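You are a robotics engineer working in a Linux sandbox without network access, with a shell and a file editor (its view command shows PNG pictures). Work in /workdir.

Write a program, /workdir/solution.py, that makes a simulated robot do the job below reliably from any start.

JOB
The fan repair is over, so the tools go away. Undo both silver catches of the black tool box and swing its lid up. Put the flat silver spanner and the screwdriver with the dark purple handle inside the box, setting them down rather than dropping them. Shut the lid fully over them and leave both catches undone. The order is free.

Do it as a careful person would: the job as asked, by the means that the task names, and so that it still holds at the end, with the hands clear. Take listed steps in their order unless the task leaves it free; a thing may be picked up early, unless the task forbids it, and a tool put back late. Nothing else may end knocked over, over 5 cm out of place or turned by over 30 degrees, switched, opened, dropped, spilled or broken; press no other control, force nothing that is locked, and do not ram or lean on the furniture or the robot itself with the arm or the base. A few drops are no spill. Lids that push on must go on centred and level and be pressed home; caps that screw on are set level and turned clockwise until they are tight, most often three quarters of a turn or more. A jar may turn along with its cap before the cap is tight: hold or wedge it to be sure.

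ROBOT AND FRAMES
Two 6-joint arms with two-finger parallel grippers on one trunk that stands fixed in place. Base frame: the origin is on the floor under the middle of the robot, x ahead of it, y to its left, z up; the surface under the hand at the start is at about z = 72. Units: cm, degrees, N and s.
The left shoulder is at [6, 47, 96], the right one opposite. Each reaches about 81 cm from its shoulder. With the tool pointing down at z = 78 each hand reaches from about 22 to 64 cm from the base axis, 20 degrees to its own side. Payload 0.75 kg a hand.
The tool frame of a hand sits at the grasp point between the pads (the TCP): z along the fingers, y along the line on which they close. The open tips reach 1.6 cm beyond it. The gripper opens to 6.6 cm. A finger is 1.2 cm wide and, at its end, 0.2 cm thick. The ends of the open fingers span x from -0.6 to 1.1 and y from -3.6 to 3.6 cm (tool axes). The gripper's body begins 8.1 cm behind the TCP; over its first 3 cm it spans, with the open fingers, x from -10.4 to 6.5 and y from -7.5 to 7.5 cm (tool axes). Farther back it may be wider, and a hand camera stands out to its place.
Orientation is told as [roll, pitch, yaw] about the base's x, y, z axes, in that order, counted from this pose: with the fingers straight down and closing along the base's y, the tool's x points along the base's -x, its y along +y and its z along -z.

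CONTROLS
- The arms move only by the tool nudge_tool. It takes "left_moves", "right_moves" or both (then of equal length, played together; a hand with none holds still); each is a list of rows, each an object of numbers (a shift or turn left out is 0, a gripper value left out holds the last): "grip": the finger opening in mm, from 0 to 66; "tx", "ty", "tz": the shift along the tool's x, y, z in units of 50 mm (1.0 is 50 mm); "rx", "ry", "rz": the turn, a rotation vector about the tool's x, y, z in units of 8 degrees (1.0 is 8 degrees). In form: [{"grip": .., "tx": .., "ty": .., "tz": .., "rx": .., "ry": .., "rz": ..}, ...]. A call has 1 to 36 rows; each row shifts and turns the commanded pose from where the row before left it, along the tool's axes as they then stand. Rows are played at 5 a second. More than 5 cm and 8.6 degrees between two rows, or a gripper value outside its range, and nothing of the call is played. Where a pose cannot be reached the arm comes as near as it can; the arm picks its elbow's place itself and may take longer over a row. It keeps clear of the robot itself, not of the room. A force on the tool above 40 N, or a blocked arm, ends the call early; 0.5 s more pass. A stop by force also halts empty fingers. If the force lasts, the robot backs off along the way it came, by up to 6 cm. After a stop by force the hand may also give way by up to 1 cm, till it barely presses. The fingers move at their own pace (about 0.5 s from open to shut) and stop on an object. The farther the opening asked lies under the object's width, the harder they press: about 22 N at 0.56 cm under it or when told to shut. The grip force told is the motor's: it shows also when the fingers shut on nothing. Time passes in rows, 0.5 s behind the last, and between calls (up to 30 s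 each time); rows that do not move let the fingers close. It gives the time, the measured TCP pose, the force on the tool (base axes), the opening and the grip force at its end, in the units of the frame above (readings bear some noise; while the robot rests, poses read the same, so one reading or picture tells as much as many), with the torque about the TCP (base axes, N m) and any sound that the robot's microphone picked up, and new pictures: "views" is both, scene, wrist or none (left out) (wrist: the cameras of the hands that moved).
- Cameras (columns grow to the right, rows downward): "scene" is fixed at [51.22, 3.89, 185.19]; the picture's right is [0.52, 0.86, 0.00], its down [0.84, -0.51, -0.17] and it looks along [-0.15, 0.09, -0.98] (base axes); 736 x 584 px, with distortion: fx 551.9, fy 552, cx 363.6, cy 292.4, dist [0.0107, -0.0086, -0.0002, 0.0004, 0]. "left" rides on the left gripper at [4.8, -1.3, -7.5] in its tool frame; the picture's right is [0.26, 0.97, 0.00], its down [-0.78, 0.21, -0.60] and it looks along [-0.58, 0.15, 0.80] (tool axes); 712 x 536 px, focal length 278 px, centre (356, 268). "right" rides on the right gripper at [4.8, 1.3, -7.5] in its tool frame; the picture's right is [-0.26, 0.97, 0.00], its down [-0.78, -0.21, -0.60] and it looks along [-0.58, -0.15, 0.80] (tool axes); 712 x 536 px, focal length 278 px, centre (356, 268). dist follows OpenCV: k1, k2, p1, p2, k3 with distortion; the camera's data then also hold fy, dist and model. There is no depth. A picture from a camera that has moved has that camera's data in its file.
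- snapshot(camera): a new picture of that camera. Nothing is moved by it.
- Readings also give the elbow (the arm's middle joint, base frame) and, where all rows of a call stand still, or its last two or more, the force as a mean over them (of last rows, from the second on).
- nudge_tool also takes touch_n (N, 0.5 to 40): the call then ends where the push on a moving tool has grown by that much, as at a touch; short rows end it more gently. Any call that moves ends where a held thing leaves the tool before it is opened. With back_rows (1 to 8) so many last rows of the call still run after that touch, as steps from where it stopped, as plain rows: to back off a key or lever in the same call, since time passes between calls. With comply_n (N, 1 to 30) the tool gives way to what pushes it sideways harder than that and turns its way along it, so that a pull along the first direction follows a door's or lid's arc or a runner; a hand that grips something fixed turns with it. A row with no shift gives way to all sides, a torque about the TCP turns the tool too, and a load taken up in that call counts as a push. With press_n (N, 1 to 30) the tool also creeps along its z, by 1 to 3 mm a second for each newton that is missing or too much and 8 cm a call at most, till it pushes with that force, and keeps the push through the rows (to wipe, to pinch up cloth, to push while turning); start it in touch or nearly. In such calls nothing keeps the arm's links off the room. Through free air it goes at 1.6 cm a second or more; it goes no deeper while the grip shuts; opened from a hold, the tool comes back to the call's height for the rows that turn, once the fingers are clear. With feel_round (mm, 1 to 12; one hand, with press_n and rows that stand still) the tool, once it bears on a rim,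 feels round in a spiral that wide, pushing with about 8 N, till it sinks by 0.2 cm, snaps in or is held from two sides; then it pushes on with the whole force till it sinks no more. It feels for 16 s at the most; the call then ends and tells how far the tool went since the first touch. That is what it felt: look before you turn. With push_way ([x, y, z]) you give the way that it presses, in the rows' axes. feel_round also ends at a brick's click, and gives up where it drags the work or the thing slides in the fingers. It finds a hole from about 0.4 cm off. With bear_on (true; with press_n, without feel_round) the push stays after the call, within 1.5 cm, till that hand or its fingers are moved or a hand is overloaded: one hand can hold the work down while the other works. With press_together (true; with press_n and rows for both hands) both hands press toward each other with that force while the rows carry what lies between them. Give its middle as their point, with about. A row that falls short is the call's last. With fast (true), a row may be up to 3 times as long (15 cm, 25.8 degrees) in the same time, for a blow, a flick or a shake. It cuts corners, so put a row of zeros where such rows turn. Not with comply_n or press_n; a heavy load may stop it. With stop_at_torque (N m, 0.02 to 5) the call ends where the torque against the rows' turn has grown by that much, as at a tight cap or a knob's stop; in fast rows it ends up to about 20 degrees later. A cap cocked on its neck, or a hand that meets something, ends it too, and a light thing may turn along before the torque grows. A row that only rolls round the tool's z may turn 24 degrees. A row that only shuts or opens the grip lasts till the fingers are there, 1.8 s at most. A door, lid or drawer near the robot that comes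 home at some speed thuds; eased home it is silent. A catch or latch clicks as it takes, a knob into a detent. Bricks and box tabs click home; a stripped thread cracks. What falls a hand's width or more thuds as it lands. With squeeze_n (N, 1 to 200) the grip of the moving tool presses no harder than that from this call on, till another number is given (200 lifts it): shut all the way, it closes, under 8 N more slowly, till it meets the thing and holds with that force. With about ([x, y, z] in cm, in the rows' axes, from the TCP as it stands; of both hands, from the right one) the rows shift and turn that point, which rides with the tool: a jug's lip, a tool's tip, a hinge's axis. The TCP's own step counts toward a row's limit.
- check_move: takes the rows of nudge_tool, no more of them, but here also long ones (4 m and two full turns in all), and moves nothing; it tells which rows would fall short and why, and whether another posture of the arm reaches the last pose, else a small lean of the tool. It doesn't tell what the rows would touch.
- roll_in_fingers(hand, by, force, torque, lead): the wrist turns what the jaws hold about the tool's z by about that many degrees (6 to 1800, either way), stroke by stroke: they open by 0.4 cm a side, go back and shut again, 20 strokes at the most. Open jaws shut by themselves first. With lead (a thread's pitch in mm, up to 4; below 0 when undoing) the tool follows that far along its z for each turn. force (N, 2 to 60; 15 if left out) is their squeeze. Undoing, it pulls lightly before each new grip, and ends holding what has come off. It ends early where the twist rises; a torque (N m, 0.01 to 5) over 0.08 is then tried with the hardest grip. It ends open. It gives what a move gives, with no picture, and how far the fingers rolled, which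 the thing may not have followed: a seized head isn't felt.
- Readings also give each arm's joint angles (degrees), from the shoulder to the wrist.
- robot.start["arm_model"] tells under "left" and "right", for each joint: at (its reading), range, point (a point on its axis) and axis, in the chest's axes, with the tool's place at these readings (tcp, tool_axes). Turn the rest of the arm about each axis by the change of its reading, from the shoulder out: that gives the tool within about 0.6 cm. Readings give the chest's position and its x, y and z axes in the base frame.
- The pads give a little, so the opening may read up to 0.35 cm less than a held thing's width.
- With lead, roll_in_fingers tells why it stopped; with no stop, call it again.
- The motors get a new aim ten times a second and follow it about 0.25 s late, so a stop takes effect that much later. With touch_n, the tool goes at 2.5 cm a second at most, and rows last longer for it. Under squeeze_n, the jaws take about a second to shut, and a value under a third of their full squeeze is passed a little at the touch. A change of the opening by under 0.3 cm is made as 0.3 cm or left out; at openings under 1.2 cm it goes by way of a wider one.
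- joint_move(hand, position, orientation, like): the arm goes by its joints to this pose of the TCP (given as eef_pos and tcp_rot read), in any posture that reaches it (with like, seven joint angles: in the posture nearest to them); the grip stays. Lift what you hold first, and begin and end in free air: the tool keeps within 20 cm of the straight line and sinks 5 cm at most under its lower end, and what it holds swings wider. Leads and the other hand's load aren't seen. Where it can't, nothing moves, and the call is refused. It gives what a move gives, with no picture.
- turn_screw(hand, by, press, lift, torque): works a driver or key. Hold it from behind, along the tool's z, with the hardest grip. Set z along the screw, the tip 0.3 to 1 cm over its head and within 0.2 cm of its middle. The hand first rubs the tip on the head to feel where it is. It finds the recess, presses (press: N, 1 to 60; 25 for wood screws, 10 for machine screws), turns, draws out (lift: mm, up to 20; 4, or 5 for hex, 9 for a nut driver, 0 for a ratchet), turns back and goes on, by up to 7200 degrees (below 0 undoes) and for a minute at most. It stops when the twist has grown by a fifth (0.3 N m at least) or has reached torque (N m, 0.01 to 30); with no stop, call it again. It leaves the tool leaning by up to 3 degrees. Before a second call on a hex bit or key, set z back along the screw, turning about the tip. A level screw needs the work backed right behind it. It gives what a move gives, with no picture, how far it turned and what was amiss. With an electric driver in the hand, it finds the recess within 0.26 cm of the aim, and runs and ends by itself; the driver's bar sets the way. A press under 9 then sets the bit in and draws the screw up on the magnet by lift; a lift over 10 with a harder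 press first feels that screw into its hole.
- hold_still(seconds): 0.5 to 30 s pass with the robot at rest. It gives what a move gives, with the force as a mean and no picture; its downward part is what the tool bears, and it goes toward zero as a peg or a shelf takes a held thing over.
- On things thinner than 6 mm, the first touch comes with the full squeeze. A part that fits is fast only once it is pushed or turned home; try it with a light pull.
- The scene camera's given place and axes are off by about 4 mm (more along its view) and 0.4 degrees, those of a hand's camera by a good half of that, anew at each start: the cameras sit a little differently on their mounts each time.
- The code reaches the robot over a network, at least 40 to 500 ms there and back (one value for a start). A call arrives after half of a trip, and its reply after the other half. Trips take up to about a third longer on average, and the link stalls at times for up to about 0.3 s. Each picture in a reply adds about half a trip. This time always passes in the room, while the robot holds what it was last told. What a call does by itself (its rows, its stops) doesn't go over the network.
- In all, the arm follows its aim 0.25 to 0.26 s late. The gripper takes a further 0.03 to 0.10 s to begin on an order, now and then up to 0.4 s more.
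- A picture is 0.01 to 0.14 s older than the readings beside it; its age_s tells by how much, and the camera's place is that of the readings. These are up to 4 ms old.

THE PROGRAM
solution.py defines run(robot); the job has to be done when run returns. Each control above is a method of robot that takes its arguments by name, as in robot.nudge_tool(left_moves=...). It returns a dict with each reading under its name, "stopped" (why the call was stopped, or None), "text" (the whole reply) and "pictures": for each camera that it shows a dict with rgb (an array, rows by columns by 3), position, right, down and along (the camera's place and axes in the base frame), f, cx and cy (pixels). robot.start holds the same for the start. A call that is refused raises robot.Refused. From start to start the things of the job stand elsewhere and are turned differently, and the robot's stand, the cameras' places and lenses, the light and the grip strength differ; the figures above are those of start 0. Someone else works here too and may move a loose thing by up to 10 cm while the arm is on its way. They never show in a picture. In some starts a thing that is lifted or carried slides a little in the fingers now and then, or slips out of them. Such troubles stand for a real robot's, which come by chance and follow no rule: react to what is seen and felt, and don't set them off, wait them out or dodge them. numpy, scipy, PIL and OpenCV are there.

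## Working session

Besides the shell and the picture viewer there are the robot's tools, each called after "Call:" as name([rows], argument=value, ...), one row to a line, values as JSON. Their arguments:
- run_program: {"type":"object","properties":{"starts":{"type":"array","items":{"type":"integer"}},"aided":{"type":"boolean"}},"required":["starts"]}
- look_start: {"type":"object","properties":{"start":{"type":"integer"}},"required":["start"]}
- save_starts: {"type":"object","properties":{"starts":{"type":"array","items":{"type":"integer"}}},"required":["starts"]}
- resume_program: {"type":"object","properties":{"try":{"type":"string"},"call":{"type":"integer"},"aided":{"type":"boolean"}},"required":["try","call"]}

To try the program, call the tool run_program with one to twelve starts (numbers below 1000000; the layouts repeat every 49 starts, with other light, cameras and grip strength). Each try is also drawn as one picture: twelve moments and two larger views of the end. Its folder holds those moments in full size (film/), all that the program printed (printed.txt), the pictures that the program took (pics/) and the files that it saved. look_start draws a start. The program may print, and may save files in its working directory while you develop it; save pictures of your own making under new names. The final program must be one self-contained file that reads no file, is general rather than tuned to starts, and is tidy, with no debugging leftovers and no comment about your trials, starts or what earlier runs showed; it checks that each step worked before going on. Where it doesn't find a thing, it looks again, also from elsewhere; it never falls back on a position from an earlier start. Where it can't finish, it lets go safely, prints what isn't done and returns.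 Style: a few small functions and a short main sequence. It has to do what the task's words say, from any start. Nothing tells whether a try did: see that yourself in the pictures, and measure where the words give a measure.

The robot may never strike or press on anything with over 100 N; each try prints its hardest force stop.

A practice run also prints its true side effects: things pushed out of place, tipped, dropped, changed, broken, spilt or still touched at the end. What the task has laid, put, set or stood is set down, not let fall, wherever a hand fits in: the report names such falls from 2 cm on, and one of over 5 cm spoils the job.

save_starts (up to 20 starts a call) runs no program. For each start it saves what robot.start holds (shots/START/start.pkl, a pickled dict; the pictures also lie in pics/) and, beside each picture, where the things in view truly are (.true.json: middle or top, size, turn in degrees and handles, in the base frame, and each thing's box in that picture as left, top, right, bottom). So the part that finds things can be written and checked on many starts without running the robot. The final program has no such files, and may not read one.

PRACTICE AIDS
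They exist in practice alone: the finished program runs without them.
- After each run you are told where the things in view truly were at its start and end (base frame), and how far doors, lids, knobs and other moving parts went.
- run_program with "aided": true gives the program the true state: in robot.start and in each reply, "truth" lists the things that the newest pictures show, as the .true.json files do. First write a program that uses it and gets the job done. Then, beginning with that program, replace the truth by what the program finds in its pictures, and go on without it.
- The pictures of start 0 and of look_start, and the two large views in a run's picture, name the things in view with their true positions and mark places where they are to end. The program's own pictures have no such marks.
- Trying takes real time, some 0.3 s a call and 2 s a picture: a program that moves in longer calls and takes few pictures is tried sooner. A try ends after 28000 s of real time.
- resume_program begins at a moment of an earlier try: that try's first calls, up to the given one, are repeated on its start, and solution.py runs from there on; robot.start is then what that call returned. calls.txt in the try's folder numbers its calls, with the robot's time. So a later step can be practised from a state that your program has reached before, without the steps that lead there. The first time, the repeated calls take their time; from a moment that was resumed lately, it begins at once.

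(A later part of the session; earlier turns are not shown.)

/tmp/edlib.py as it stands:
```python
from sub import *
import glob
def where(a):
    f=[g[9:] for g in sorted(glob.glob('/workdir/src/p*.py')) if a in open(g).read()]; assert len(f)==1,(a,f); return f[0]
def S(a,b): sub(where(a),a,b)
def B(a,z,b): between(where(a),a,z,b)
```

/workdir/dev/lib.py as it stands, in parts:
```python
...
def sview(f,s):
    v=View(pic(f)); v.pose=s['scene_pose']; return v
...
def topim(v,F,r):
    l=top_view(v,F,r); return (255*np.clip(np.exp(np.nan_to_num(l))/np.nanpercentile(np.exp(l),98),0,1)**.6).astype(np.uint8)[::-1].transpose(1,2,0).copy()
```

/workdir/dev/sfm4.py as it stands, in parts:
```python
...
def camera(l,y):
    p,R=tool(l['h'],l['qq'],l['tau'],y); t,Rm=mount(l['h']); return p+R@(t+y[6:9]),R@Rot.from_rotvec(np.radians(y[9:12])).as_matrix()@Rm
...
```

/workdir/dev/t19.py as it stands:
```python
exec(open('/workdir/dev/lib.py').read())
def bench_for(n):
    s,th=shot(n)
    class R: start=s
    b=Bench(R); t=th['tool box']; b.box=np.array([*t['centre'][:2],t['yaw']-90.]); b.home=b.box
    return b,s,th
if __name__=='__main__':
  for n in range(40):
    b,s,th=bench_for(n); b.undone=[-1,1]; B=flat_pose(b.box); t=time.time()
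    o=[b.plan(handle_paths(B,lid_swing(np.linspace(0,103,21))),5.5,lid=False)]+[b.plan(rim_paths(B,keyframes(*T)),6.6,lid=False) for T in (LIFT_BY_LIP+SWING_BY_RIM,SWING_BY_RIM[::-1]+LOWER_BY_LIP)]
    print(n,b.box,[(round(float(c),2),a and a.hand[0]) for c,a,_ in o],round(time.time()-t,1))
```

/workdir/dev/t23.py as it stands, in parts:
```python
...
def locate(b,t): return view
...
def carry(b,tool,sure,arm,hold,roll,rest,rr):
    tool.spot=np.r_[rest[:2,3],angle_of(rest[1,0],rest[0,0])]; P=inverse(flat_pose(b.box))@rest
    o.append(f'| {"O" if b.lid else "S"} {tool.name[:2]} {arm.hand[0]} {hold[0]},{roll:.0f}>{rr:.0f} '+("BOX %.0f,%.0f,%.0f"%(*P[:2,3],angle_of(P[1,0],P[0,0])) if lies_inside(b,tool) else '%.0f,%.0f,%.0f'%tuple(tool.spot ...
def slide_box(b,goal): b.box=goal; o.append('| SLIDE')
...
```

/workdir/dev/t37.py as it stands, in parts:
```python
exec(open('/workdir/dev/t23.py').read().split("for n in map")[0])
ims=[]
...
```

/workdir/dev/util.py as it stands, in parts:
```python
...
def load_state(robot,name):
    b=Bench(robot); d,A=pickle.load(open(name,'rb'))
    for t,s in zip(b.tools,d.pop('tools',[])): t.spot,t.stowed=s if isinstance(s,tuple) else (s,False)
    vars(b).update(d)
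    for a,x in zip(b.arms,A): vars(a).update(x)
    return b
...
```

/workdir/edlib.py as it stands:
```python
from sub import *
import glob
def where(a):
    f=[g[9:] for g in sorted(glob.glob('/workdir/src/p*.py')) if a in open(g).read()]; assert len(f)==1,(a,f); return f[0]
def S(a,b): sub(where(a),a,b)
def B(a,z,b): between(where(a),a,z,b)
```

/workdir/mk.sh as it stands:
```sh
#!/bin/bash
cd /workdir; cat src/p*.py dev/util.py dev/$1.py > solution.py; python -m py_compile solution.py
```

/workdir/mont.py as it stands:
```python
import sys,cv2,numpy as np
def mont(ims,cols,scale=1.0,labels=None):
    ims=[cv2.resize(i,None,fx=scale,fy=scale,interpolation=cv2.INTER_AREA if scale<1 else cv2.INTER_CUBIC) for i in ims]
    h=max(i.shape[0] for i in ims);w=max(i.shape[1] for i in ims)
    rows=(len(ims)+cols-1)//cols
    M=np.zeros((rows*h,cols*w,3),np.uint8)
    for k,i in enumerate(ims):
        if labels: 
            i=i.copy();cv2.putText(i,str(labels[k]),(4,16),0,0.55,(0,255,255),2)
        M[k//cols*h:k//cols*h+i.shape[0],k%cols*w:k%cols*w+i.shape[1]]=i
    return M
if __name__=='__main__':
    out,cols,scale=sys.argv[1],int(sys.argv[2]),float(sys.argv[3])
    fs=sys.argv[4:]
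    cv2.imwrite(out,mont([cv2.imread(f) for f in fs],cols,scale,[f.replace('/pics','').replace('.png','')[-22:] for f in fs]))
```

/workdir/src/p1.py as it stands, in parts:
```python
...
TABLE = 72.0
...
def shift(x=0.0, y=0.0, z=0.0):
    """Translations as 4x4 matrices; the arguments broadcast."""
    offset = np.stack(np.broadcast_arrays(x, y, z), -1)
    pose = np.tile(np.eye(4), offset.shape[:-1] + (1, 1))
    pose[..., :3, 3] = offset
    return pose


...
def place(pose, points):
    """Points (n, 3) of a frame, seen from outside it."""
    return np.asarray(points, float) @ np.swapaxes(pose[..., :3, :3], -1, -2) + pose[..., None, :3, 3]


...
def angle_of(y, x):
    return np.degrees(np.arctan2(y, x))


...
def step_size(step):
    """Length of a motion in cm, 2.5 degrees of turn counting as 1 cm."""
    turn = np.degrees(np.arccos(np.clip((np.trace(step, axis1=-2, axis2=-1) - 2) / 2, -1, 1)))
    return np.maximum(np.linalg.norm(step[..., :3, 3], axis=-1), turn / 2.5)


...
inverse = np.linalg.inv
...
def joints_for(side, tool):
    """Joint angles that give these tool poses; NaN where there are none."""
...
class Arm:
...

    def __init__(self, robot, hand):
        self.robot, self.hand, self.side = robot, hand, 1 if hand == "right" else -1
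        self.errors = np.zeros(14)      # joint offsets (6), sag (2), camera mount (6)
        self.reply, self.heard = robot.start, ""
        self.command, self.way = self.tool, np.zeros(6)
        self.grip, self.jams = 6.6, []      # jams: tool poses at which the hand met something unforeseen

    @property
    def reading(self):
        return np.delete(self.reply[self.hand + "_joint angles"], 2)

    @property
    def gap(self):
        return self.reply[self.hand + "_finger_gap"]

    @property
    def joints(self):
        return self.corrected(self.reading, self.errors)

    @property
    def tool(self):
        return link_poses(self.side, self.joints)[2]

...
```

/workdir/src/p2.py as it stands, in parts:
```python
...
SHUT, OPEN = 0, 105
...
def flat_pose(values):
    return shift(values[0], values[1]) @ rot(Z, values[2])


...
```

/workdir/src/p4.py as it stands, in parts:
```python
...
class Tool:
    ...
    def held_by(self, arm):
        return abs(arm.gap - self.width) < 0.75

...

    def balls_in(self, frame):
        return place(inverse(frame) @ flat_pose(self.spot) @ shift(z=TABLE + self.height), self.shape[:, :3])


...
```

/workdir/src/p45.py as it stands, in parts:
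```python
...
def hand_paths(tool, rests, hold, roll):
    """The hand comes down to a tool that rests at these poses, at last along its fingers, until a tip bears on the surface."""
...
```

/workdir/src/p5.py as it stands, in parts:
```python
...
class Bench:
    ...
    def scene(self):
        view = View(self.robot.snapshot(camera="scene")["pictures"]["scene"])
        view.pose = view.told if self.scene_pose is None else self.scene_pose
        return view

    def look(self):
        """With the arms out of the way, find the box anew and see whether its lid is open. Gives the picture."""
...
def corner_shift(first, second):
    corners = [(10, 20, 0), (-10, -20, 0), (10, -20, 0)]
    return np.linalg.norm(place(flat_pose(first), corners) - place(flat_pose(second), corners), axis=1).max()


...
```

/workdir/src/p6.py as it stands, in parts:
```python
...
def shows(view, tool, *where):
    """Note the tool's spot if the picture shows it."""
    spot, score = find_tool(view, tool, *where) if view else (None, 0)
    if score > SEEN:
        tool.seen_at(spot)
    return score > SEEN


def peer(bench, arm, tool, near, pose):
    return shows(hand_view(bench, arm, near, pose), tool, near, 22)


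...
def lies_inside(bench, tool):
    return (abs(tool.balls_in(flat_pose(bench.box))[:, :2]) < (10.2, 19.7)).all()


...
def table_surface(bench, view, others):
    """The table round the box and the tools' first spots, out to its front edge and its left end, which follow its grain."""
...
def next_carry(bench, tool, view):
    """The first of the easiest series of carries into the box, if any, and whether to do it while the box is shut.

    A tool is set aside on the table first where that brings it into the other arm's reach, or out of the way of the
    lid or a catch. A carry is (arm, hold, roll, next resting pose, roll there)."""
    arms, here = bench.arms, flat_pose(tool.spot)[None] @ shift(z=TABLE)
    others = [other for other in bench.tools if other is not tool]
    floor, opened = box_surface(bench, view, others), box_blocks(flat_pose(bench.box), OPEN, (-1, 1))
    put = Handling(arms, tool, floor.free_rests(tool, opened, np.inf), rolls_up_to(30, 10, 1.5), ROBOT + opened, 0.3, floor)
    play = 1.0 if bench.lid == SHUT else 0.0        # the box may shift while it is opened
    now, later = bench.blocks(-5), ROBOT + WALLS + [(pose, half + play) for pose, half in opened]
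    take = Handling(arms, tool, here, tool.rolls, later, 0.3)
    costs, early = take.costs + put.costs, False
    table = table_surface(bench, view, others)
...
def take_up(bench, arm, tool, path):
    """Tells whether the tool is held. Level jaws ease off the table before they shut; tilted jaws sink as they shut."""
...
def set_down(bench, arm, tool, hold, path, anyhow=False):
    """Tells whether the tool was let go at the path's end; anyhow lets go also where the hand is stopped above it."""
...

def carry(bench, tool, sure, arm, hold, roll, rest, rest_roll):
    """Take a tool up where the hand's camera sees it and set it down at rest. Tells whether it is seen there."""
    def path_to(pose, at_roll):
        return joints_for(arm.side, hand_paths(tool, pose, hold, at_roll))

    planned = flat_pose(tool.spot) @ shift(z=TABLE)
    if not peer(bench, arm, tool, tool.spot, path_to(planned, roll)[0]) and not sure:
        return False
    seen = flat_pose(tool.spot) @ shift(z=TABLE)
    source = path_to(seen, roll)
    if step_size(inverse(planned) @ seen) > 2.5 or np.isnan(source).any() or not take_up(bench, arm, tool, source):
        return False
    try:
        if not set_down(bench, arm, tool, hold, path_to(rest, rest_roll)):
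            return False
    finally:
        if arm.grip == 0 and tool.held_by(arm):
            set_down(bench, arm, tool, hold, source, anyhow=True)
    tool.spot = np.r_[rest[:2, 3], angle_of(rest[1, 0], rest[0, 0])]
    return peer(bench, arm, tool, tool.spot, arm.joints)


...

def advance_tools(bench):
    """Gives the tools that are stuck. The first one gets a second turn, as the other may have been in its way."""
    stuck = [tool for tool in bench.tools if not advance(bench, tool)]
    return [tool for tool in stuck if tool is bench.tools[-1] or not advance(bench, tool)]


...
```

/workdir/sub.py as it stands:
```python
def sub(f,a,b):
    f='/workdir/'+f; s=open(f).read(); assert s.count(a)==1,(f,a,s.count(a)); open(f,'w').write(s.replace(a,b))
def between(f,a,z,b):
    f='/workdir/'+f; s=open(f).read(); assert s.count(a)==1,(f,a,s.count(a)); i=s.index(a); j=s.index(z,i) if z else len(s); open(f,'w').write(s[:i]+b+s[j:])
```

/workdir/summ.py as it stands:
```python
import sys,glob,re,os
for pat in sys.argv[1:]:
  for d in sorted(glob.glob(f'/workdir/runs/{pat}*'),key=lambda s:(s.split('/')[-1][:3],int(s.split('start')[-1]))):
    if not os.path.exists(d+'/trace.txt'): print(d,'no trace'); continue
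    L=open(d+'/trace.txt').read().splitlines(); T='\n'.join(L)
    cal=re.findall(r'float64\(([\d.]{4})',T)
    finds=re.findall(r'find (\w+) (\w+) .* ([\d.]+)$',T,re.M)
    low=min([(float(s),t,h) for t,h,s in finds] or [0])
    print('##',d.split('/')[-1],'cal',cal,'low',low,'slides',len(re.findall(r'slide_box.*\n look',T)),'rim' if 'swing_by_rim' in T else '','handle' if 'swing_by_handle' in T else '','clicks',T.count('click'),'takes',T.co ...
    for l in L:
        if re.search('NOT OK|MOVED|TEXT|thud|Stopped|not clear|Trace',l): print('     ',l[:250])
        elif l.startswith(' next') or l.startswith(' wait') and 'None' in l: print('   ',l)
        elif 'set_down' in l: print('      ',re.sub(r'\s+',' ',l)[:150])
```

View /workdir/v/a.png

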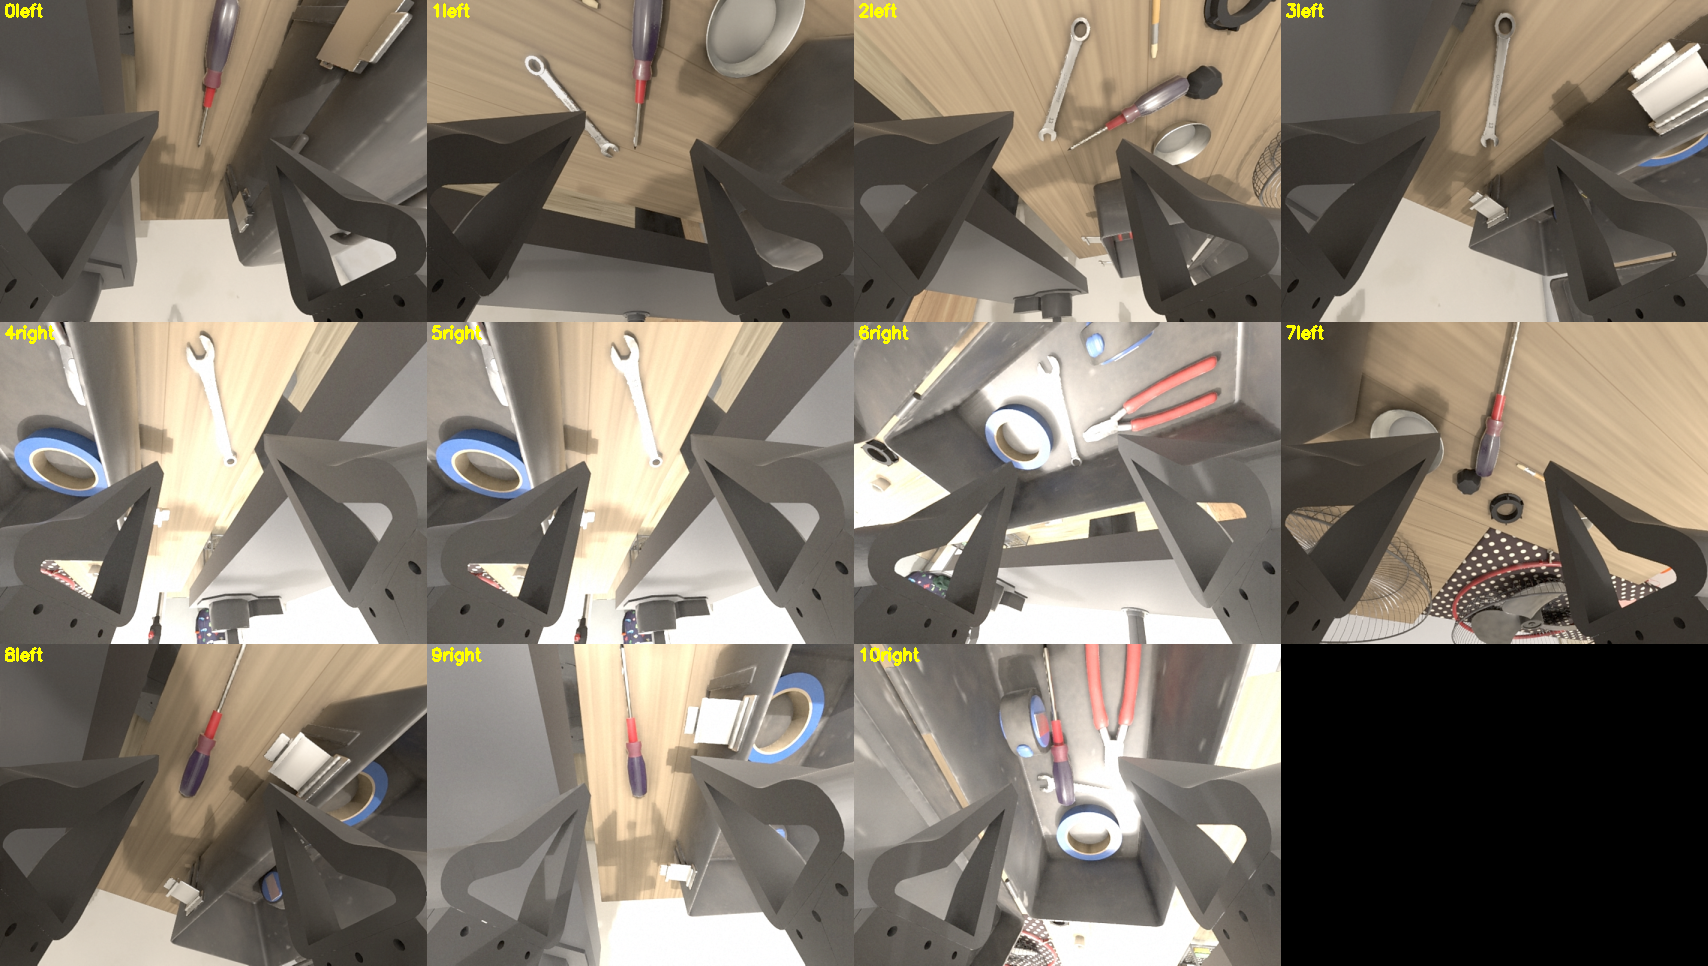

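```bash
cd /workdir; cat > /tmp/ed.py <<'E'
from edlib import *
B('def carry(bench, tool, sure','def advance_tools(','''def aim_at(bench, arm, tool, pose, sure):
    """Refine a tool's spot with the hand's camera. Tells whether it is the same, or was sure enough without."""
    before = tool.spot
    if peer(bench, arm, tool, before, pose) and step_size(inverse(flat_pose(before)) @ flat_pose(tool.spot)) < 2.5:
        return True
    tool.spot = before
    return sure


def carry(bench, tool, sure, arm, hold, roll, rest, rest_roll):
    """Take a tool up, set it down at rest and look where it lies. If it can't be set down there, it is taken back."""
    def path_to(pose, at_roll):
        return joints_for(arm.side, hand_paths(tool, pose, hold, at_roll))

    if not aim_at(bench, arm, tool, path_to(tool.rest, roll)[0], sure):
        return
    source = path_to(tool.rest, roll)
    if np.isnan(source).any() or not take_up(bench, arm, tool, source):
        return
    try:
        if not set_down(bench, arm, tool, hold, path_to(rest, rest_roll)):
            return
    finally:
        if arm.grip == 0 and tool.held_by(arm):
            set_down(bench, arm, tool, hold, source, anyhow=True)
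    tool.spot = np.r_[rest[:2, 3], angle_of(rest[1, 0], rest[0, 0])]
    seen, view = peer(bench, arm, tool, tool.spot, arm.joints), bench.look()
    if not seen:
        shows(view, tool)
    tool.stowed = lies_inside(bench, tool)


def advance(bench, tool):
    """Bring a tool into the open box; while that is shut, to a place from which it can go in. Tells whether it did."""
    before = None
    for _ in range(10):
        view = not tool.stowed and locate(bench, tool)
        if not view or lies_inside(bench, tool):
            break
        step, early = next_carry(bench, tool, view)
        if not step or bench.lid == SHUT and not early:
            return bool(step)
        sure, before = before is not None and corner_shift(before, tool.spot) < 2, tool.spot
        carry(bench, tool, sure, *step)
    tool.stowed = tool.stowed or lies_inside(bench, tool)
    return tool.stowed


''')
S('''    def balls_in(self, frame):
        return place(inverse(frame) @ flat_pose(self.spot) @ shift(z=TABLE + self.height), self.shape[:, :3])''','''    @property
    def rest(self):
        return flat_pose(self.spot) @ shift(z=TABLE)

    def balls_in(self, frame):
        return place(inverse(frame) @ self.rest @ shift(z=self.height), self.shape[:, :3])''')
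S("arms, here = bench.arms, flat_pose(tool.spot)[None] @ shift(z=TABLE)","arms, here = bench.arms, tool.rest[None]")
sub('dev/t23.py',"%tuple(tool.spot))); return True","%tuple(tool.spot)))")
E
PYTHONPATH=/workdir python /tmp/ed.py; ./mk.sh e20
```

```text
(no output)
```

Call:
run_program(starts=[24,26,20,11,29,27], aided=true)

```text
start 24: the program ran to its end; ended at 718 s after 203 calls; force stops 0; side effects: none; picture: runs/036_start24/film.png
truly, at the start (base frame, cm): left tool box catch middle [56.0, -15.8, 84.3], turned to 0.0 degrees (shut 0.0, open 100.0); right tool box catch middle [56.0, 6.6, 84.3], turned to 0.0 degrees (shut 0.0, open 100.0); tool box lid middle [44.8, -4.5, 88.7], turned to -0.0 degrees (shut 0.0, open 105.0); spanner middle [36.5, 30.4, 72.4], turned -79.0 degrees; tool box middle [44.7, -4.5, 78.1], turned 90.0 degrees; cross-head screwdriver middle [21.6, -7.4, 73.5], turned -93.0 degrees
truly, at the end (base frame, cm): left tool box catch middle [57.7, -15.0, 81.4], turned to 100.0 degrees (shut 0.0, open 100.0); right tool box catch middle [57.8, 7.4, 81.4], turned to 100.0 degrees (shut 0.0, open 100.0); tool box lid middle [45.3, -3.7, 88.7], turned to -0.0 degrees (shut 0.0, open 105.0); spanner middle [44.8, 0.7, 72.8], turned 90.0 degrees; tool box middle [45.2, -3.7, 78.1], turned 90.0 degrees; cross-head screwdriver middle [44.9, -5.3, 73.7], turned -27.0 degrees
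truly, parts that move: left tool box catch turns from 0 (shut) to 100 (open) degrees: 0 at the start, 0 to 100 on the way, 100 at the end; right tool box catch turns from 0 (shut) to 100 (open) degrees: 0 at the start, 0 to 100 on the way, 100 at the end; tool box lid turns from 0 (shut) to 105 (open) degrees: -0 at the start, -0 to 105 on the way, -0 at the end
Both tools are in the box, the lid is shut and the catches are undone.

start 26: the program ran to its end; ended at 663 s after 182 calls; force stops 0; side effects: none; picture: runs/036_start26/film.png
truly, at the start (base frame, cm): left tool box catch middle [59.1, -31.1, 84.3], turned to 0.0 degrees (shut 0.0, open 100.0); right tool box catch middle [60.7, -8.7, 84.3], turned to 0.0 degrees (shut 0.0, open 100.0); tool box lid middle [48.7, -19.1, 88.7], turned to -0.0 degrees (shut 0.0, open 105.0); spanner middle [41.3, 23.0, 72.4], turned -147.0 degrees; tool box middle [48.6, -19.1, 78.1], turned 86.0 degrees; cross-head screwdriver middle [26.7, -14.8, 73.5], turned 67.0 degrees
truly, at the end (base frame, cm): left tool box catch middle [58.8, -31.7, 81.4], turned to 100.0 degrees (shut 0.0, open 100.0); right tool box catch middle [61.2, -9.4, 81.4], turned to 100.0 degrees (shut 0.0, open 100.0); tool box lid middle [30.1, -17.2, 93.8], turned to 105.0 degrees (shut 0.0, open 105.0); spanner middle [41.3, 23.0, 72.4], turned -147.0 degrees; tool box middle [47.6, -19.2, 78.1], turned 84.0 degrees; cross-head screwdriver middle [43.6, -22.3, 73.7], turned -123.0 degrees
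truly, parts that move: left tool box catch turns from 0 (shut) to 100 (open) degrees: 0 at the start, 0 to 100 on the way, 100 at the end; right tool box catch turns from 0 (shut) to 100 (open) degrees: 0 at the start, 0 to 100 on the way, 100 at the end; tool box lid turns from 0 (shut) to 105 (open) degrees: -0 at the start, -0 to 105 on the way, 105 at the end
Stopped: the spanner could not be brought into the box. Not done: put the tools in, shut the lid.

start 20: the program ran to its end; ended at 623 s after 190 calls; force stops 0; side effects: none; picture: runs/036_start20/film.png
truly, at the start (base frame, cm): left tool box catch middle [40.0, -42.2, 84.3], turned to 0.0 degrees (shut 0.0, open 100.0); right tool box catch middle [58.2, -29.1, 84.3], turned to 0.0 degrees (shut 0.0, open 100.0); tool box lid middle [42.6, -26.5, 88.7], turned to -0.0 degrees (shut 0.0, open 105.0); spanner middle [63.1, 18.9, 72.4], turned -83.0 degrees; tool box middle [42.6, -26.5, 78.1], turned 36.0 degrees; cross-head screwdriver middle [30.4, -5.6, 73.5], turned -146.0 degrees
truly, at the end (base frame, cm): left tool box catch middle [40.3, -43.4, 81.4], turned to 100.0 degrees (shut 0.0, open 100.0); right tool box catch middle [58.5, -30.2, 81.4], turned to 100.0 degrees (shut 0.0, open 100.0); tool box lid middle [42.1, -26.7, 88.7], turned to -0.0 degrees (shut 0.0, open 105.0); spanner middle [40.1, -23.2, 72.8], turned 7.0 degrees; tool box middle [42.0, -26.7, 78.1], turned 36.0 degrees; cross-head screwdriver middle [47.2, -22.5, 74.2], turned 35.0 degrees
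truly, parts that move: left tool box catch turns from 0 (shut) to 100 (open) degrees: 0 at the start, 0 to 100 on the way, 100 at the end; right tool box catch turns from 0 (shut) to 100 (open) degrees: 0 at the start, 0 to 100 on the way, 100 at the end; tool box lid turns from 0 (shut) to 105 (open) degrees: -0 at the start, -0 to 105 on the way, -0 at the end; rim ring clip turns from 0 (shut) to 80 (open) degrees: 80 at the start, 80 to 80 on the way, 80 at the end
Both tools are in the box, the lid is shut and the catches are undone.

start 11: the program ran to its end; ended at 445 s after 130 calls; force stops 0; side effects: none; picture: runs/036_start11/film.png
truly, at the start (base frame, cm): left tool box catch middle [39.6, 6.2, 84.3], turned to 0.0 degrees (shut 0.0, open 100.0); right tool box catch middle [39.6, -16.2, 84.3], turned to 0.0 degrees (shut 0.0, open 100.0); tool box lid middle [50.8, -5.0, 88.7], turned to -0.0 degrees (shut 0.0, open 105.0); spanner middle [24.9, 20.3, 72.4], turned -91.0 degrees; tool box middle [50.9, -5.0, 78.1], turned -90.0 degrees; cross-head screwdriver middle [30.0, -2.7, 73.5], turned -138.0 degrees
truly, at the end (base frame, cm): left tool box catch middle [37.8, 4.2, 81.4], turned to 100.0 degrees (shut 0.0, open 100.0); right tool box catch middle [38.4, -18.2, 81.4], turned to 100.0 degrees (shut 0.0, open 100.0); tool box lid middle [50.5, -6.7, 88.7], turned to -0.0 degrees (shut 0.0, open 105.0); spanner middle [50.9, -5.4, 72.8], turned -28.0 degrees; tool box middle [50.6, -6.7, 78.1], turned -89.0 degrees
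truly, parts that move: left tool box catch turns from 0 (shut) to 100 (open) degrees: 0 at the start, 0 to 100 on the way, 100 at the end; right tool box catch turns from 0 (shut) to 100 (open) degrees: 0 at the start, 0 to 100 on the way, 100 at the end; tool box lid turns from 0 (shut) to 105 (open) degrees: -0 at the start, -0 to 105 on the way, -0 at the end
Both tools are in the box, the lid is shut and the catches are undone.

start 29: the program ran to its end; ended at 616 s after 182 calls; force stops 0; side effects: none; picture: runs/036_start29/film.png
truly, at the start (base frame, cm): left tool box catch middle [56.3, -8.5, 84.3], turned to 0.0 degrees (shut 0.0, open 100.0); right tool box catch middle [59.8, 13.6, 84.3], turned to 0.0 degrees (shut 0.0, open 100.0); tool box lid middle [47.0, 4.3, 88.7], turned to -0.0 degrees (shut 0.0, open 105.0); spanner middle [43.5, 42.4, 72.4], turned 103.0 degrees; tool box middle [46.9, 4.3, 78.1], turned 81.0 degrees; cross-head screwdriver middle [25.0, 17.6, 73.5], turned 86.0 degrees
truly, at the end (base frame, cm): left tool box catch middle [57.8, -7.2, 81.4], turned to 100.0 degrees (shut 0.0, open 100.0); right tool box catch middle [59.3, 15.2, 81.4], turned to 100.0 degrees (shut 0.0, open 100.0); tool box lid middle [46.2, 4.8, 88.7], turned to -0.0 degrees (shut 0.0, open 105.0); spanner middle [46.5, 13.2, 72.8], turned -94.0 degrees; tool box middle [46.1, 4.8, 78.1], turned 86.0 degrees; cross-head screwdriver middle [44.4, 9.9, 73.7], turned -81.0 degrees
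truly, parts that move: left tool box catch turns from 0 (shut) to 100 (open) degrees: 0 at the start, 0 to 100 on the way, 100 at the end; right tool box catch turns from 0 (shut) to 100 (open) degrees: 0 at the start, 0 to 100 on the way, 100 at the end; tool box lid turns from 0 (shut) to 105 (open) degrees: -0 at the start, -0 to 105 on the way, -0 at the end; right table drawer slides from 0 (shut) to 300 (open) mm: 0 at the start, 0 to 0 on the way, 0 at the end; rim ring clip turns from 0 (shut) to 80 (open) degrees: 80 at the start, 80 to 80 on the way, 80 at the end
Both tools are in the box, the lid is shut and the catches are undone.

start 27: the program ran to its end; ended at 568 s after 178 calls; force stops 0; side effects: none; picture: runs/036_start27/film.png
truly, at the start (base frame, cm): left tool box catch middle [36.4, 2.3, 84.3], turned to 0.0 degrees (shut 0.0, open 100.0); right tool box catch middle [35.2, -20.1, 84.3], turned to 0.0 degrees (shut 0.0, open 100.0); tool box lid middle [47.0, -9.5, 88.7], turned to -0.0 degrees (shut 0.0, open 105.0); spanner middle [36.4, 22.5, 72.4], turned 0.0 degrees; tool box middle [47.1, -9.5, 78.1], turned -93.0 degrees; cross-head screwdriver middle [25.4, -2.1, 73.5], turned -97.0 degrees
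truly, at the end (base frame, cm): left tool box catch middle [34.9, 2.2, 81.4], turned to 100.0 degrees (shut 0.0, open 100.0); right tool box catch middle [33.8, -20.1, 81.4], turned to 100.0 degrees (shut 0.0, open 100.0); tool box lid middle [46.8, -9.6, 88.7], turned to -0.0 degrees (shut 0.0, open 105.0); spanner middle [47.1, -9.2, 72.8], turned 150.0 degrees; tool box middle [46.9, -9.6, 78.1], turned -93.0 degrees; cross-head screwdriver middle [47.8, -17.0, 73.6], turned -93.0 degrees
truly, parts that move: left tool box catch turns from 0 (shut) to 100 (open) degrees: 0 at the start, 0 to 100 on the way, 100 at the end; right tool box catch turns from 0 (shut) to 100 (open) degrees: 0 at the start, 0 to 100 on the way, 100 at the end; tool box lid turns from 0 (shut) to 105 (open) degrees: -0 at the start, -0 to 105 on the way, -0 at the end; right table drawer slides from 0 (shut) to 300 (open) mm: 0 at the start, 0 to 0 on the way, 0 at the end; left table drawer slides from 0 (shut) to 300 (open) mm: 0 at the start, 0 to 0 on the way, 0 at the end; rim ring clip turns from 0 (shut) to 80 (open) degrees: 80 at the start, 80 to 80 on the way, 80 at the end
Both tools are in the box, the lid is shut and the catches are undone.
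```

```bash
cd /workdir; python summ.py 036; tail -22 runs/036_start26/trace.txt | cut -c1-150
```

```text
## 036_start11 cal ['0.53'] low (0.5, 'scr', 'None') slides 0 rim  clicks 2 takes 6 sets 3
     next scr r [10  0] 20 -> [ 28. -18.  72.] 80 0 7s
        set_down r 176.6 err [0.2 0. 0.1] gap 4.4 ner [24.9, 20.3, 72.4] -91.0 t1 ver [28.2, -17.5, 73.3] 81.0 t30 
     next spa l [-30   0] -3 -> [50.5 -5.9 72.4] -29 -20 5s
        set_down l 339.0 err [ 0.1 -0.4 0.4] gap 3.25 ner [50.7, -5.4, 72.8] -28.0 t1 ver [28.2, -17.5, 73.3] 81.0 t30 
     next scr r [10  0] -5 -> [ 52.5 -11.9  72.4] -104 10 4s
        set_down r 391.1 err [0.2 0.3 0.2] gap 4.45 ner [50.7, -5.4, 72.8] -28.0 t1 ver [53.8, -10.6, 74.5] -104.0 t32 
## 036_start20 cal ['0.45'] low (0.69, 'scr', 'None') slides 0  handle clicks 2 takes 12 sets 5
     next spa l [-30 180] 6 -> [44.  2. 72.] -100 0 17s
        set_down l 168.6 err [ 0.4 -0.4 0.5] gap 3.27 ner [45.0, 1.9, 72.4] -98.0 t1 ver [30.4, -5.6, 73.5] -146.0 t0 
     next spa r [ 20 180] 0 -> [ 58. -50.  72.] 80 0 9s
     next spa r [ 20 180] 0 -> [ 58. -50.  72.] 80 0 9s
        set_down r 273.0 err [0.4 0.1 0.2] gap 3.36 ner [59.5, -49.0, 72.4] 81.0 t1 ver [30.4, -5.6, 73.5] -146.0 t0 
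     next scr r [  0 180] 0 -> [ 54. -50.  72.] -100 0 11s
        set_down r 343.1 err [ 0.3 -0.3 0.1] gap 4.38 ner [59.5, -49.0, 72.4] 81.0 t1 ver [54.8, -50.8, 73.3] -99.0 t30 
     next spa r [10  0] 0 -> [ 40.1 -23.6  72.4] 5 10 6s
        set_down r 507.1 err [0.1 0.5 0.2] gap 3.27 ner [40.4, -23.5, 72.8] 7.0 t1 ver [54.8, -50.8, 73.3] -99.0 t30 
     next scr r [0 0] 0 -> [ 46.2 -21.8  72.4] 35 0 5s
        set_down r 562.3 err [0.1 0.1 0. ] gap 4.35 ner [40.4, -23.1, 72.8] 7.0 t1 ver [47.4, -22.2, 74.2] 35.0 t78 
## 036_start24 cal ['0.54'] low (0.61, 'scr', 'None') slides 5  handle clicks 2 takes 8 sets 4
     wait scr None 16s
     wait scr None 18s
     next scr l [-10   0] -35 -> [46. 38. 72.] -100 0 17s
      MOVED tool box [44.3 -4.3 78.1] [47.4 -3.3 78.1] slide_box 337.1
     next scr r [  0 180] -30 -> [ 26. -16.  72.] -120 0 24s
        set_down r 403.8 err [ 0. -0.1 -0.1] gap 4.38 ner [36.5, 30.4, 72.4] -79.0 t1 ver [26.5, -15.9, 73.3] -118.0 t30 
     next scr l [-20   0] 10 -> [46. 38. 72.] -100 0 20s
      MOVED grease brush [48.4 45.  72.4] [50.4 44.8 72.4] come_down 465.8
        set_down l 472.8 err [0.1 0. 0.1] gap 4.38 ner [36.5, 30.4, 72.4] -79.0 t1 ver [46.9, 38.5, 73.3] -98.0 t30 
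     next spa l [-10 180] 0 -> [45.8  1.6 72.4] -84 0 4s
        set_down l 576.5 err [ 0. 0. -0.1] gap 3.3 ner [46.0, 1.4, 72.8] 95.0 t1 ver [46.9, 38.5, 73.3] -98.0 t30 
     next scr l [-10   0] 0 -> [46.3 -4.4 72.4] -24 -30 8s
        set_down l 630.1 err [ 0.1 -0.3 0.2] gap 4.44 ner [46.1, 1.4, 72.8] 95.0 t1 ver [46.6, -4.7, 73.9] -26.0 t6 
      MOVED spanner [46.1  1.7 72.8] [44.8  0.7 72.8] slide_box 707.7
      MOVED cross-head screwdriver [46.5 -4.5 73.9] [44.9 -5.3 73.7] slide_box 707.7
      MOVED masking tape [ 47.6 -13.8  73.6] [ 45.1 -14.9  73.6] slide_box 707.7
      MOVED pliers [49.9  5.5 73.2] [48.9  4.2 73.2] slide_box 707.7
## 036_start26 cal ['0.61'] low (0.76, 'scr', 'None') slides 3  handle clicks 2 takes 4 sets 2
     next scr r [30  0] 0 -> [30.  8. 72.] -100 0 22s
        set_down r 193.9 err [0.1 0.3 0.3] gap 4.38 ner [41.3, 23.0, 72.4] -147.0 t1 ver [29.0, 8.1, 73.3] -99.0 t30 
      MOVED tool box [ 47.8 -19.   78.1] [ 38.8 -19.3  78.1] slide_box 305.1
      MOVED tool box [ 38.8 -19.3  78.1] [ 47.6 -19.1  78.1] slide_box 355.8
     wait spa None 9s
     wait spa None 8s
     wait spa None 9s
     next spa None 7s
     next scr r [ 20 180] 10 -> [ 44.8 -21.3  72.4] -125 -20 9s
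        set_down r 521.7 err [-0.2 0.3 0.1] gap 4.35 ner [41.3, 23.0, 72.4] -147.0 t1 ver [44.2, -22.3, 73.7] -124.0 t30 
     next spa None 8s
     next spa None 8s
     next spa None 8s
      Stopped: the spanner could not be brought into the box. Not done: put the tools in, shut the lid.
## 036_start27 cal ['0.46'] low (0.64, 'scr', 'None') slides 0 rim  clicks 2 takes 10 sets 5
     next scr l [  0 180] -5 -> [48. 26. 72.] -80 0 16s
        set_down l 172.1 err [ 0.2 -0.2 0. ] gap 4.4 ner [36.4, 22.5, 72.4] 0.0 t1 ver [48.0, 26.0, 73.3] -78.0 t30 
     next spa l [ 10 180] 0 -> [28. -8. 72.] 100 0 6s
        set_down l 337.5 err [ 0.2 -0.1 -0.1] gap 3.35 ner [28.2, -7.5, 72.4] 101.0 t1 ver [48.0, 26.0, 73.3] -78.0 t30 
     next spa r [ 10 180] 0 -> [46.7 -9.9 72.4] 146 0 7s
        set_down r 394.6 err [0.1 0.1 0. ] gap 3.31 ner [46.9, -9.3, 72.8] 149.0 t1 ver [48.0, 26.0, 73.3] -78.0 t30 
     next scr l [ 10 180] 0 -> [28. -2. 72.] 80 0 19s
        set_down l 464.0 err [-0. -0.4 0.1] gap 4.37 ner [46.9, -9.3, 72.8] 149.0 t1 ver [28.2, -1.6, 73.3] 80.0 t30 
     next scr r [0 0] 0 -> [ 47.3 -17.5  72.4] -93 0 5s
        set_down r 517.7 err [-0.2 0. -0.2] gap 4.36 ner [47.1, -9.2, 72.8] 149.0 t1 ver [47.9, -17.0, 73.6] -93.0 t34 
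## 036_start29 cal ['0.47'] low (0.52, 'scr', 'None') slides 3  handle clicks 2 takes 8 sets 3
     next scr l [  0 180] 15 -> [50. 38. 72.] -100 0 13s
        set_down l 183.1 err [ 0.2 -0.1 0. ] gap 4.4 ner [43.5, 42.4, 72.4] 103.0 t1 ver [51.0, 37.6, 73.3] -99.0 t30 
     next spa l [-20   0] 0 -> [45.  13.6 72.4] -94 0 6s
     next spa l [-20   0] 0 -> [44.9 13.5 72.4] -94 0 6s
        set_down l 492.8 err [ 0.3 -0.2 0.1] gap 3.25 ner [45.8, 13.2, 72.8] -93.0 t1 ver [51.0, 37.6, 73.3] -99.0 t30 
     next scr l [-10   0] 0 -> [44.8 10.6 72.4] -79 -10 8s
        set_down l 549.2 err [-0. -0.1 0.1] gap 4.27 ner [46.5, 13.1, 72.8] -94.0 t1 ver [44.4, 9.8, 73.7] -81.0 t30 
   set_down r 521.7 err [-0.2  0.3  0.1] gap 4.35 ner [41.3, 23.0, 72.4] -147.0 t1 ver [44.2, -22.3, 73.7] -124.0 t30  
 find scr r [ 45.1 -21.2 237. ] 1.21
 find spa None [41.7 23.5 33. ] 1.12
 next spa None 8s
   swing_by_handle r 553.6 err [ 0.1 -0.  -0.1] gap 2.21 l 100.0 r 100.0 lid 102.1 box [47.7, -19.2, 78.1] 84.0 t0  
   swing_by_handle r 561.2 err [ 0.1 -0.1 -0.1] gap 2.21 l 100.0 r 100.0 lid 41.5 box [47.7, -19.2, 78.1] 84.0 t0  
   swing_by_handle r 568.8 err [ 0.  -0.1  0. ] gap 2.21 l 100.0 r 100.0 lid -0.0 box [47.7, -19.2, 78.1] 84.0 t0  
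   swing_by_handle r 571.0 err [ 0.1 -0.1  0. ] gap 5.5 l 100.0 r 100.0 lid -0.0 box [47.7, -19.2, 78.1] 84.0 t0  
 find spa None [41.7 23.5 33. ] 1.11
 wait spa l [0 0] 0 -> [30. 18. 72.] -120 0 10s
   swing_by_handle r 611.2 err [-0.  -0.1 -0.1] gap 2.21 l 100.0 r 100.0 lid 0.3 box [47.6, -19.2, 78.1] 84.0 t0  
   swing_by_handle r 618.8 err [ 0.3 -0.2 -0.2] gap 2.21 l 100.0 r 100.0 lid 45.6 box [47.6, -19.2, 78.1] 84.0 t0  
   swing_by_handle r 625.8 err [ 0.1 -0.1 -0.2] gap 2.21 l 100.0 r 100.0 lid 102.9 box [47.6, -19.2, 78.1] 84.0 t0  
   swing_by_handle r 627.1 err [-0.1  0.1 -0.1] gap 5.5 l 100.0 r 100.0 lid 103.6 box [47.6, -19.2, 78.1] 84.0 t0  
 look [ 47.74 -18.65  -5.91] 105 [0.68, 0.77]
 find spa None [41.9 23.6 33. ] 1.11
 next spa None 8s
 find spa None [41.7 23.5 33. ] 1.12
 next spa None 8s
Stopped: the spanner could not be brought into the box. Not done: put the tools in, shut the lid.
   withdraw l 659.3 err [-0.4 -0.   0.2] gap 6.6 l 100.0 r 100.0 lid 105.0 box [47.6, -19.2, 78.1] 84.0 t0  
   withdraw r 662.0 err [-0.1 -0.  -0.1] gap 5.5 l 100.0 r 100.0 lid 105.0 box [47.6, -19.2, 78.1] 84.0 t0  
```

```bash
cd /workdir; grep -A12 -m1 "next spa r \[ 20 180" runs/036_start20/trace.txt | cut -c1-150; echo; grep -A12 -m1 "next spa l" runs/036_start29/trace.txt | cut -c1-150; cat > dev/t42.py <<'E'
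exec(open('/workdir/dev/lib.py').read())
class R: start={'left_joint angles':[0]*7,'right_joint angles':[0]*7}
ims=[];lab=[]
for run in sys.argv[1:]:
    b=load_state(R,f'/workdir/runs/{run}/s1.pkl')
    f=sorted(glob.glob(f'/workdir/runs/{run}/pics/*scene.png'))[4]; view=sview(f,vars(b))
    T=table_surface(b,view,[]); im=topim(view,T.frame,T.REACH); e=(T.room==0).astype(np.uint8)
    im=cv2.resize(im,None,fx=2,fy=2); e=cv2.resize(e,None,fx=2,fy=2,interpolation=cv2.INTER_NEAREST)
    cv2.drawContours(im,cv2.findContours(e,cv2.RETR_LIST,cv2.CHAIN_APPROX_NONE)[0],-1,(0,0,255),1)
    ims.append(im[440:,280:720]); lab.append(run)
cv2.imwrite('v/a.png',mont(ims,4,0.95,lab))
E
python dev/t42.py 036_start24 036_start11 036_start29 036_start27 036_start26 034_start0 034_start4 034_start35 032_start6 032_start7 033_start16 033_start21
```

```text
 next spa r [ 20 180] 0 -> [ 58. -50.  72.] 80 0 9s
 find spa r [44.9  2.3 81. ] 1.53
   come_down r 207.1 err [0.2 0.4 0.5] gap 3.3 ner [45.0, 1.9, 72.4] -98.0 t1 ver [30.4, -5.6, 73.5] -146.0 t0  
   take_up r 208.5 err [0.2 0.4 0.4] gap 3.3 ner [45.0, 1.9, 72.4] -98.0 t1 ver [30.4, -5.6, 73.5] -146.0 t0  
   take_up r 209.9 err [0.1 0.3 0.2] gap 0.0 ner [45.0, 1.9, 72.4] -98.0 t1 ver [30.4, -5.6, 73.5] -146.0 t0  
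 find spa None [ 44.8   1.8 261. ] 0.9
 next spa r [ 20 180] 0 -> [ 58. -50.  72.] 80 0 9s
 find spa r [44.9  2.3 81. ] 1.49
   come_down r 249.2 err [0.1 0.3 0.4] gap 3.33 ner [45.0, 1.9, 72.4] -98.0 t1 ver [30.4, -5.6, 73.5] -146.0 t0  
   take_up r 250.6 err [-0.1  0.  -0.1] gap 3.33 ner [45.0, 1.9, 72.4] -98.0 t1 ver [30.4, -5.6, 73.5] -146.0 t0  
   take_up r 252.1 err [-0.  -0.  -0.1] gap 1.26 ner [45.2, 1.8, 72.4] -98.0 t2 ver [30.4, -5.6, 73.5] -146.0 t0  
   come_down r 270.5 err [ 0.5 -0.   0.7] gap 1.26 ner [59.3, -49.1, 72.4] 81.0 t1 ver [30.4, -5.6, 73.5] -146.0 t0  
   set_down r 273.0 err [0.4 0.1 0.2] gap 3.36 ner [59.5, -49.0, 72.4] 81.0 t1 ver [30.4, -5.6, 73.5] -146.0 t0  

 next spa l [-20   0] 0 -> [45.  13.6 72.4] -94 0 6s
 find spa l [ 43.4  42.6 102. ] 1.7
   come_down l 434.3 err [ 0.2 -0.   0.2] gap 3.38 ner [38.1, 50.7, 72.4] 104.0 t1 ver [51.0, 37.6, 73.3] -99.0 t30  
   take_up l 435.7 err [-0.  -0.1 -0.1] gap 3.35 ner [38.1, 50.7, 72.4] 104.0 t1 ver [51.0, 37.6, 73.3] -99.0 t30  
   take_up l 437.1 err [ 0.  -0.   0.1] gap 0.0 ner [38.1, 50.7, 72.4] 104.0 t1 ver [51.0, 37.6, 73.3] -99.0 t30  
 find spa None [ 38.   50.4 105. ] 1.02
 next spa l [-20   0] 0 -> [44.9 13.5 72.4] -94 0 6s
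 find spa l [ 38.   50.4 285. ] 1.66
   come_down l 465.6 err [ 0.1 -0.   0.2] gap 3.38 ner [38.1, 50.7, 72.4] 104.0 t1 ver [51.0, 37.6, 73.3] -99.0 t30  
   take_up l 467.0 err [-0.1 -0.1 -0.1] gap 3.33 ner [38.1, 50.7, 72.4] 104.0 t1 ver [51.0, 37.6, 73.3] -99.0 t30  
   take_up l 468.4 err [ 0.1 -0.1 -0. ] gap 1.26 ner [38.0, 50.7, 72.4] 106.0 t1 ver [51.0, 37.6, 73.3] -99.0 t30  
   come_down l 490.6 err [ 0.3 -0.1  0.5] gap 1.26 ner [45.7, 13.3, 73.0] -93.0 t1 ver [51.0, 37.6, 73.3] -99.0 t30  
   set_down l 492.8 err [ 0.3 -0.2  0.1] gap 3.25 ner [45.8, 13.2, 72.8] -93.0 t1 ver [51.0, 37.6, 73.3] -99.0 t30  
```

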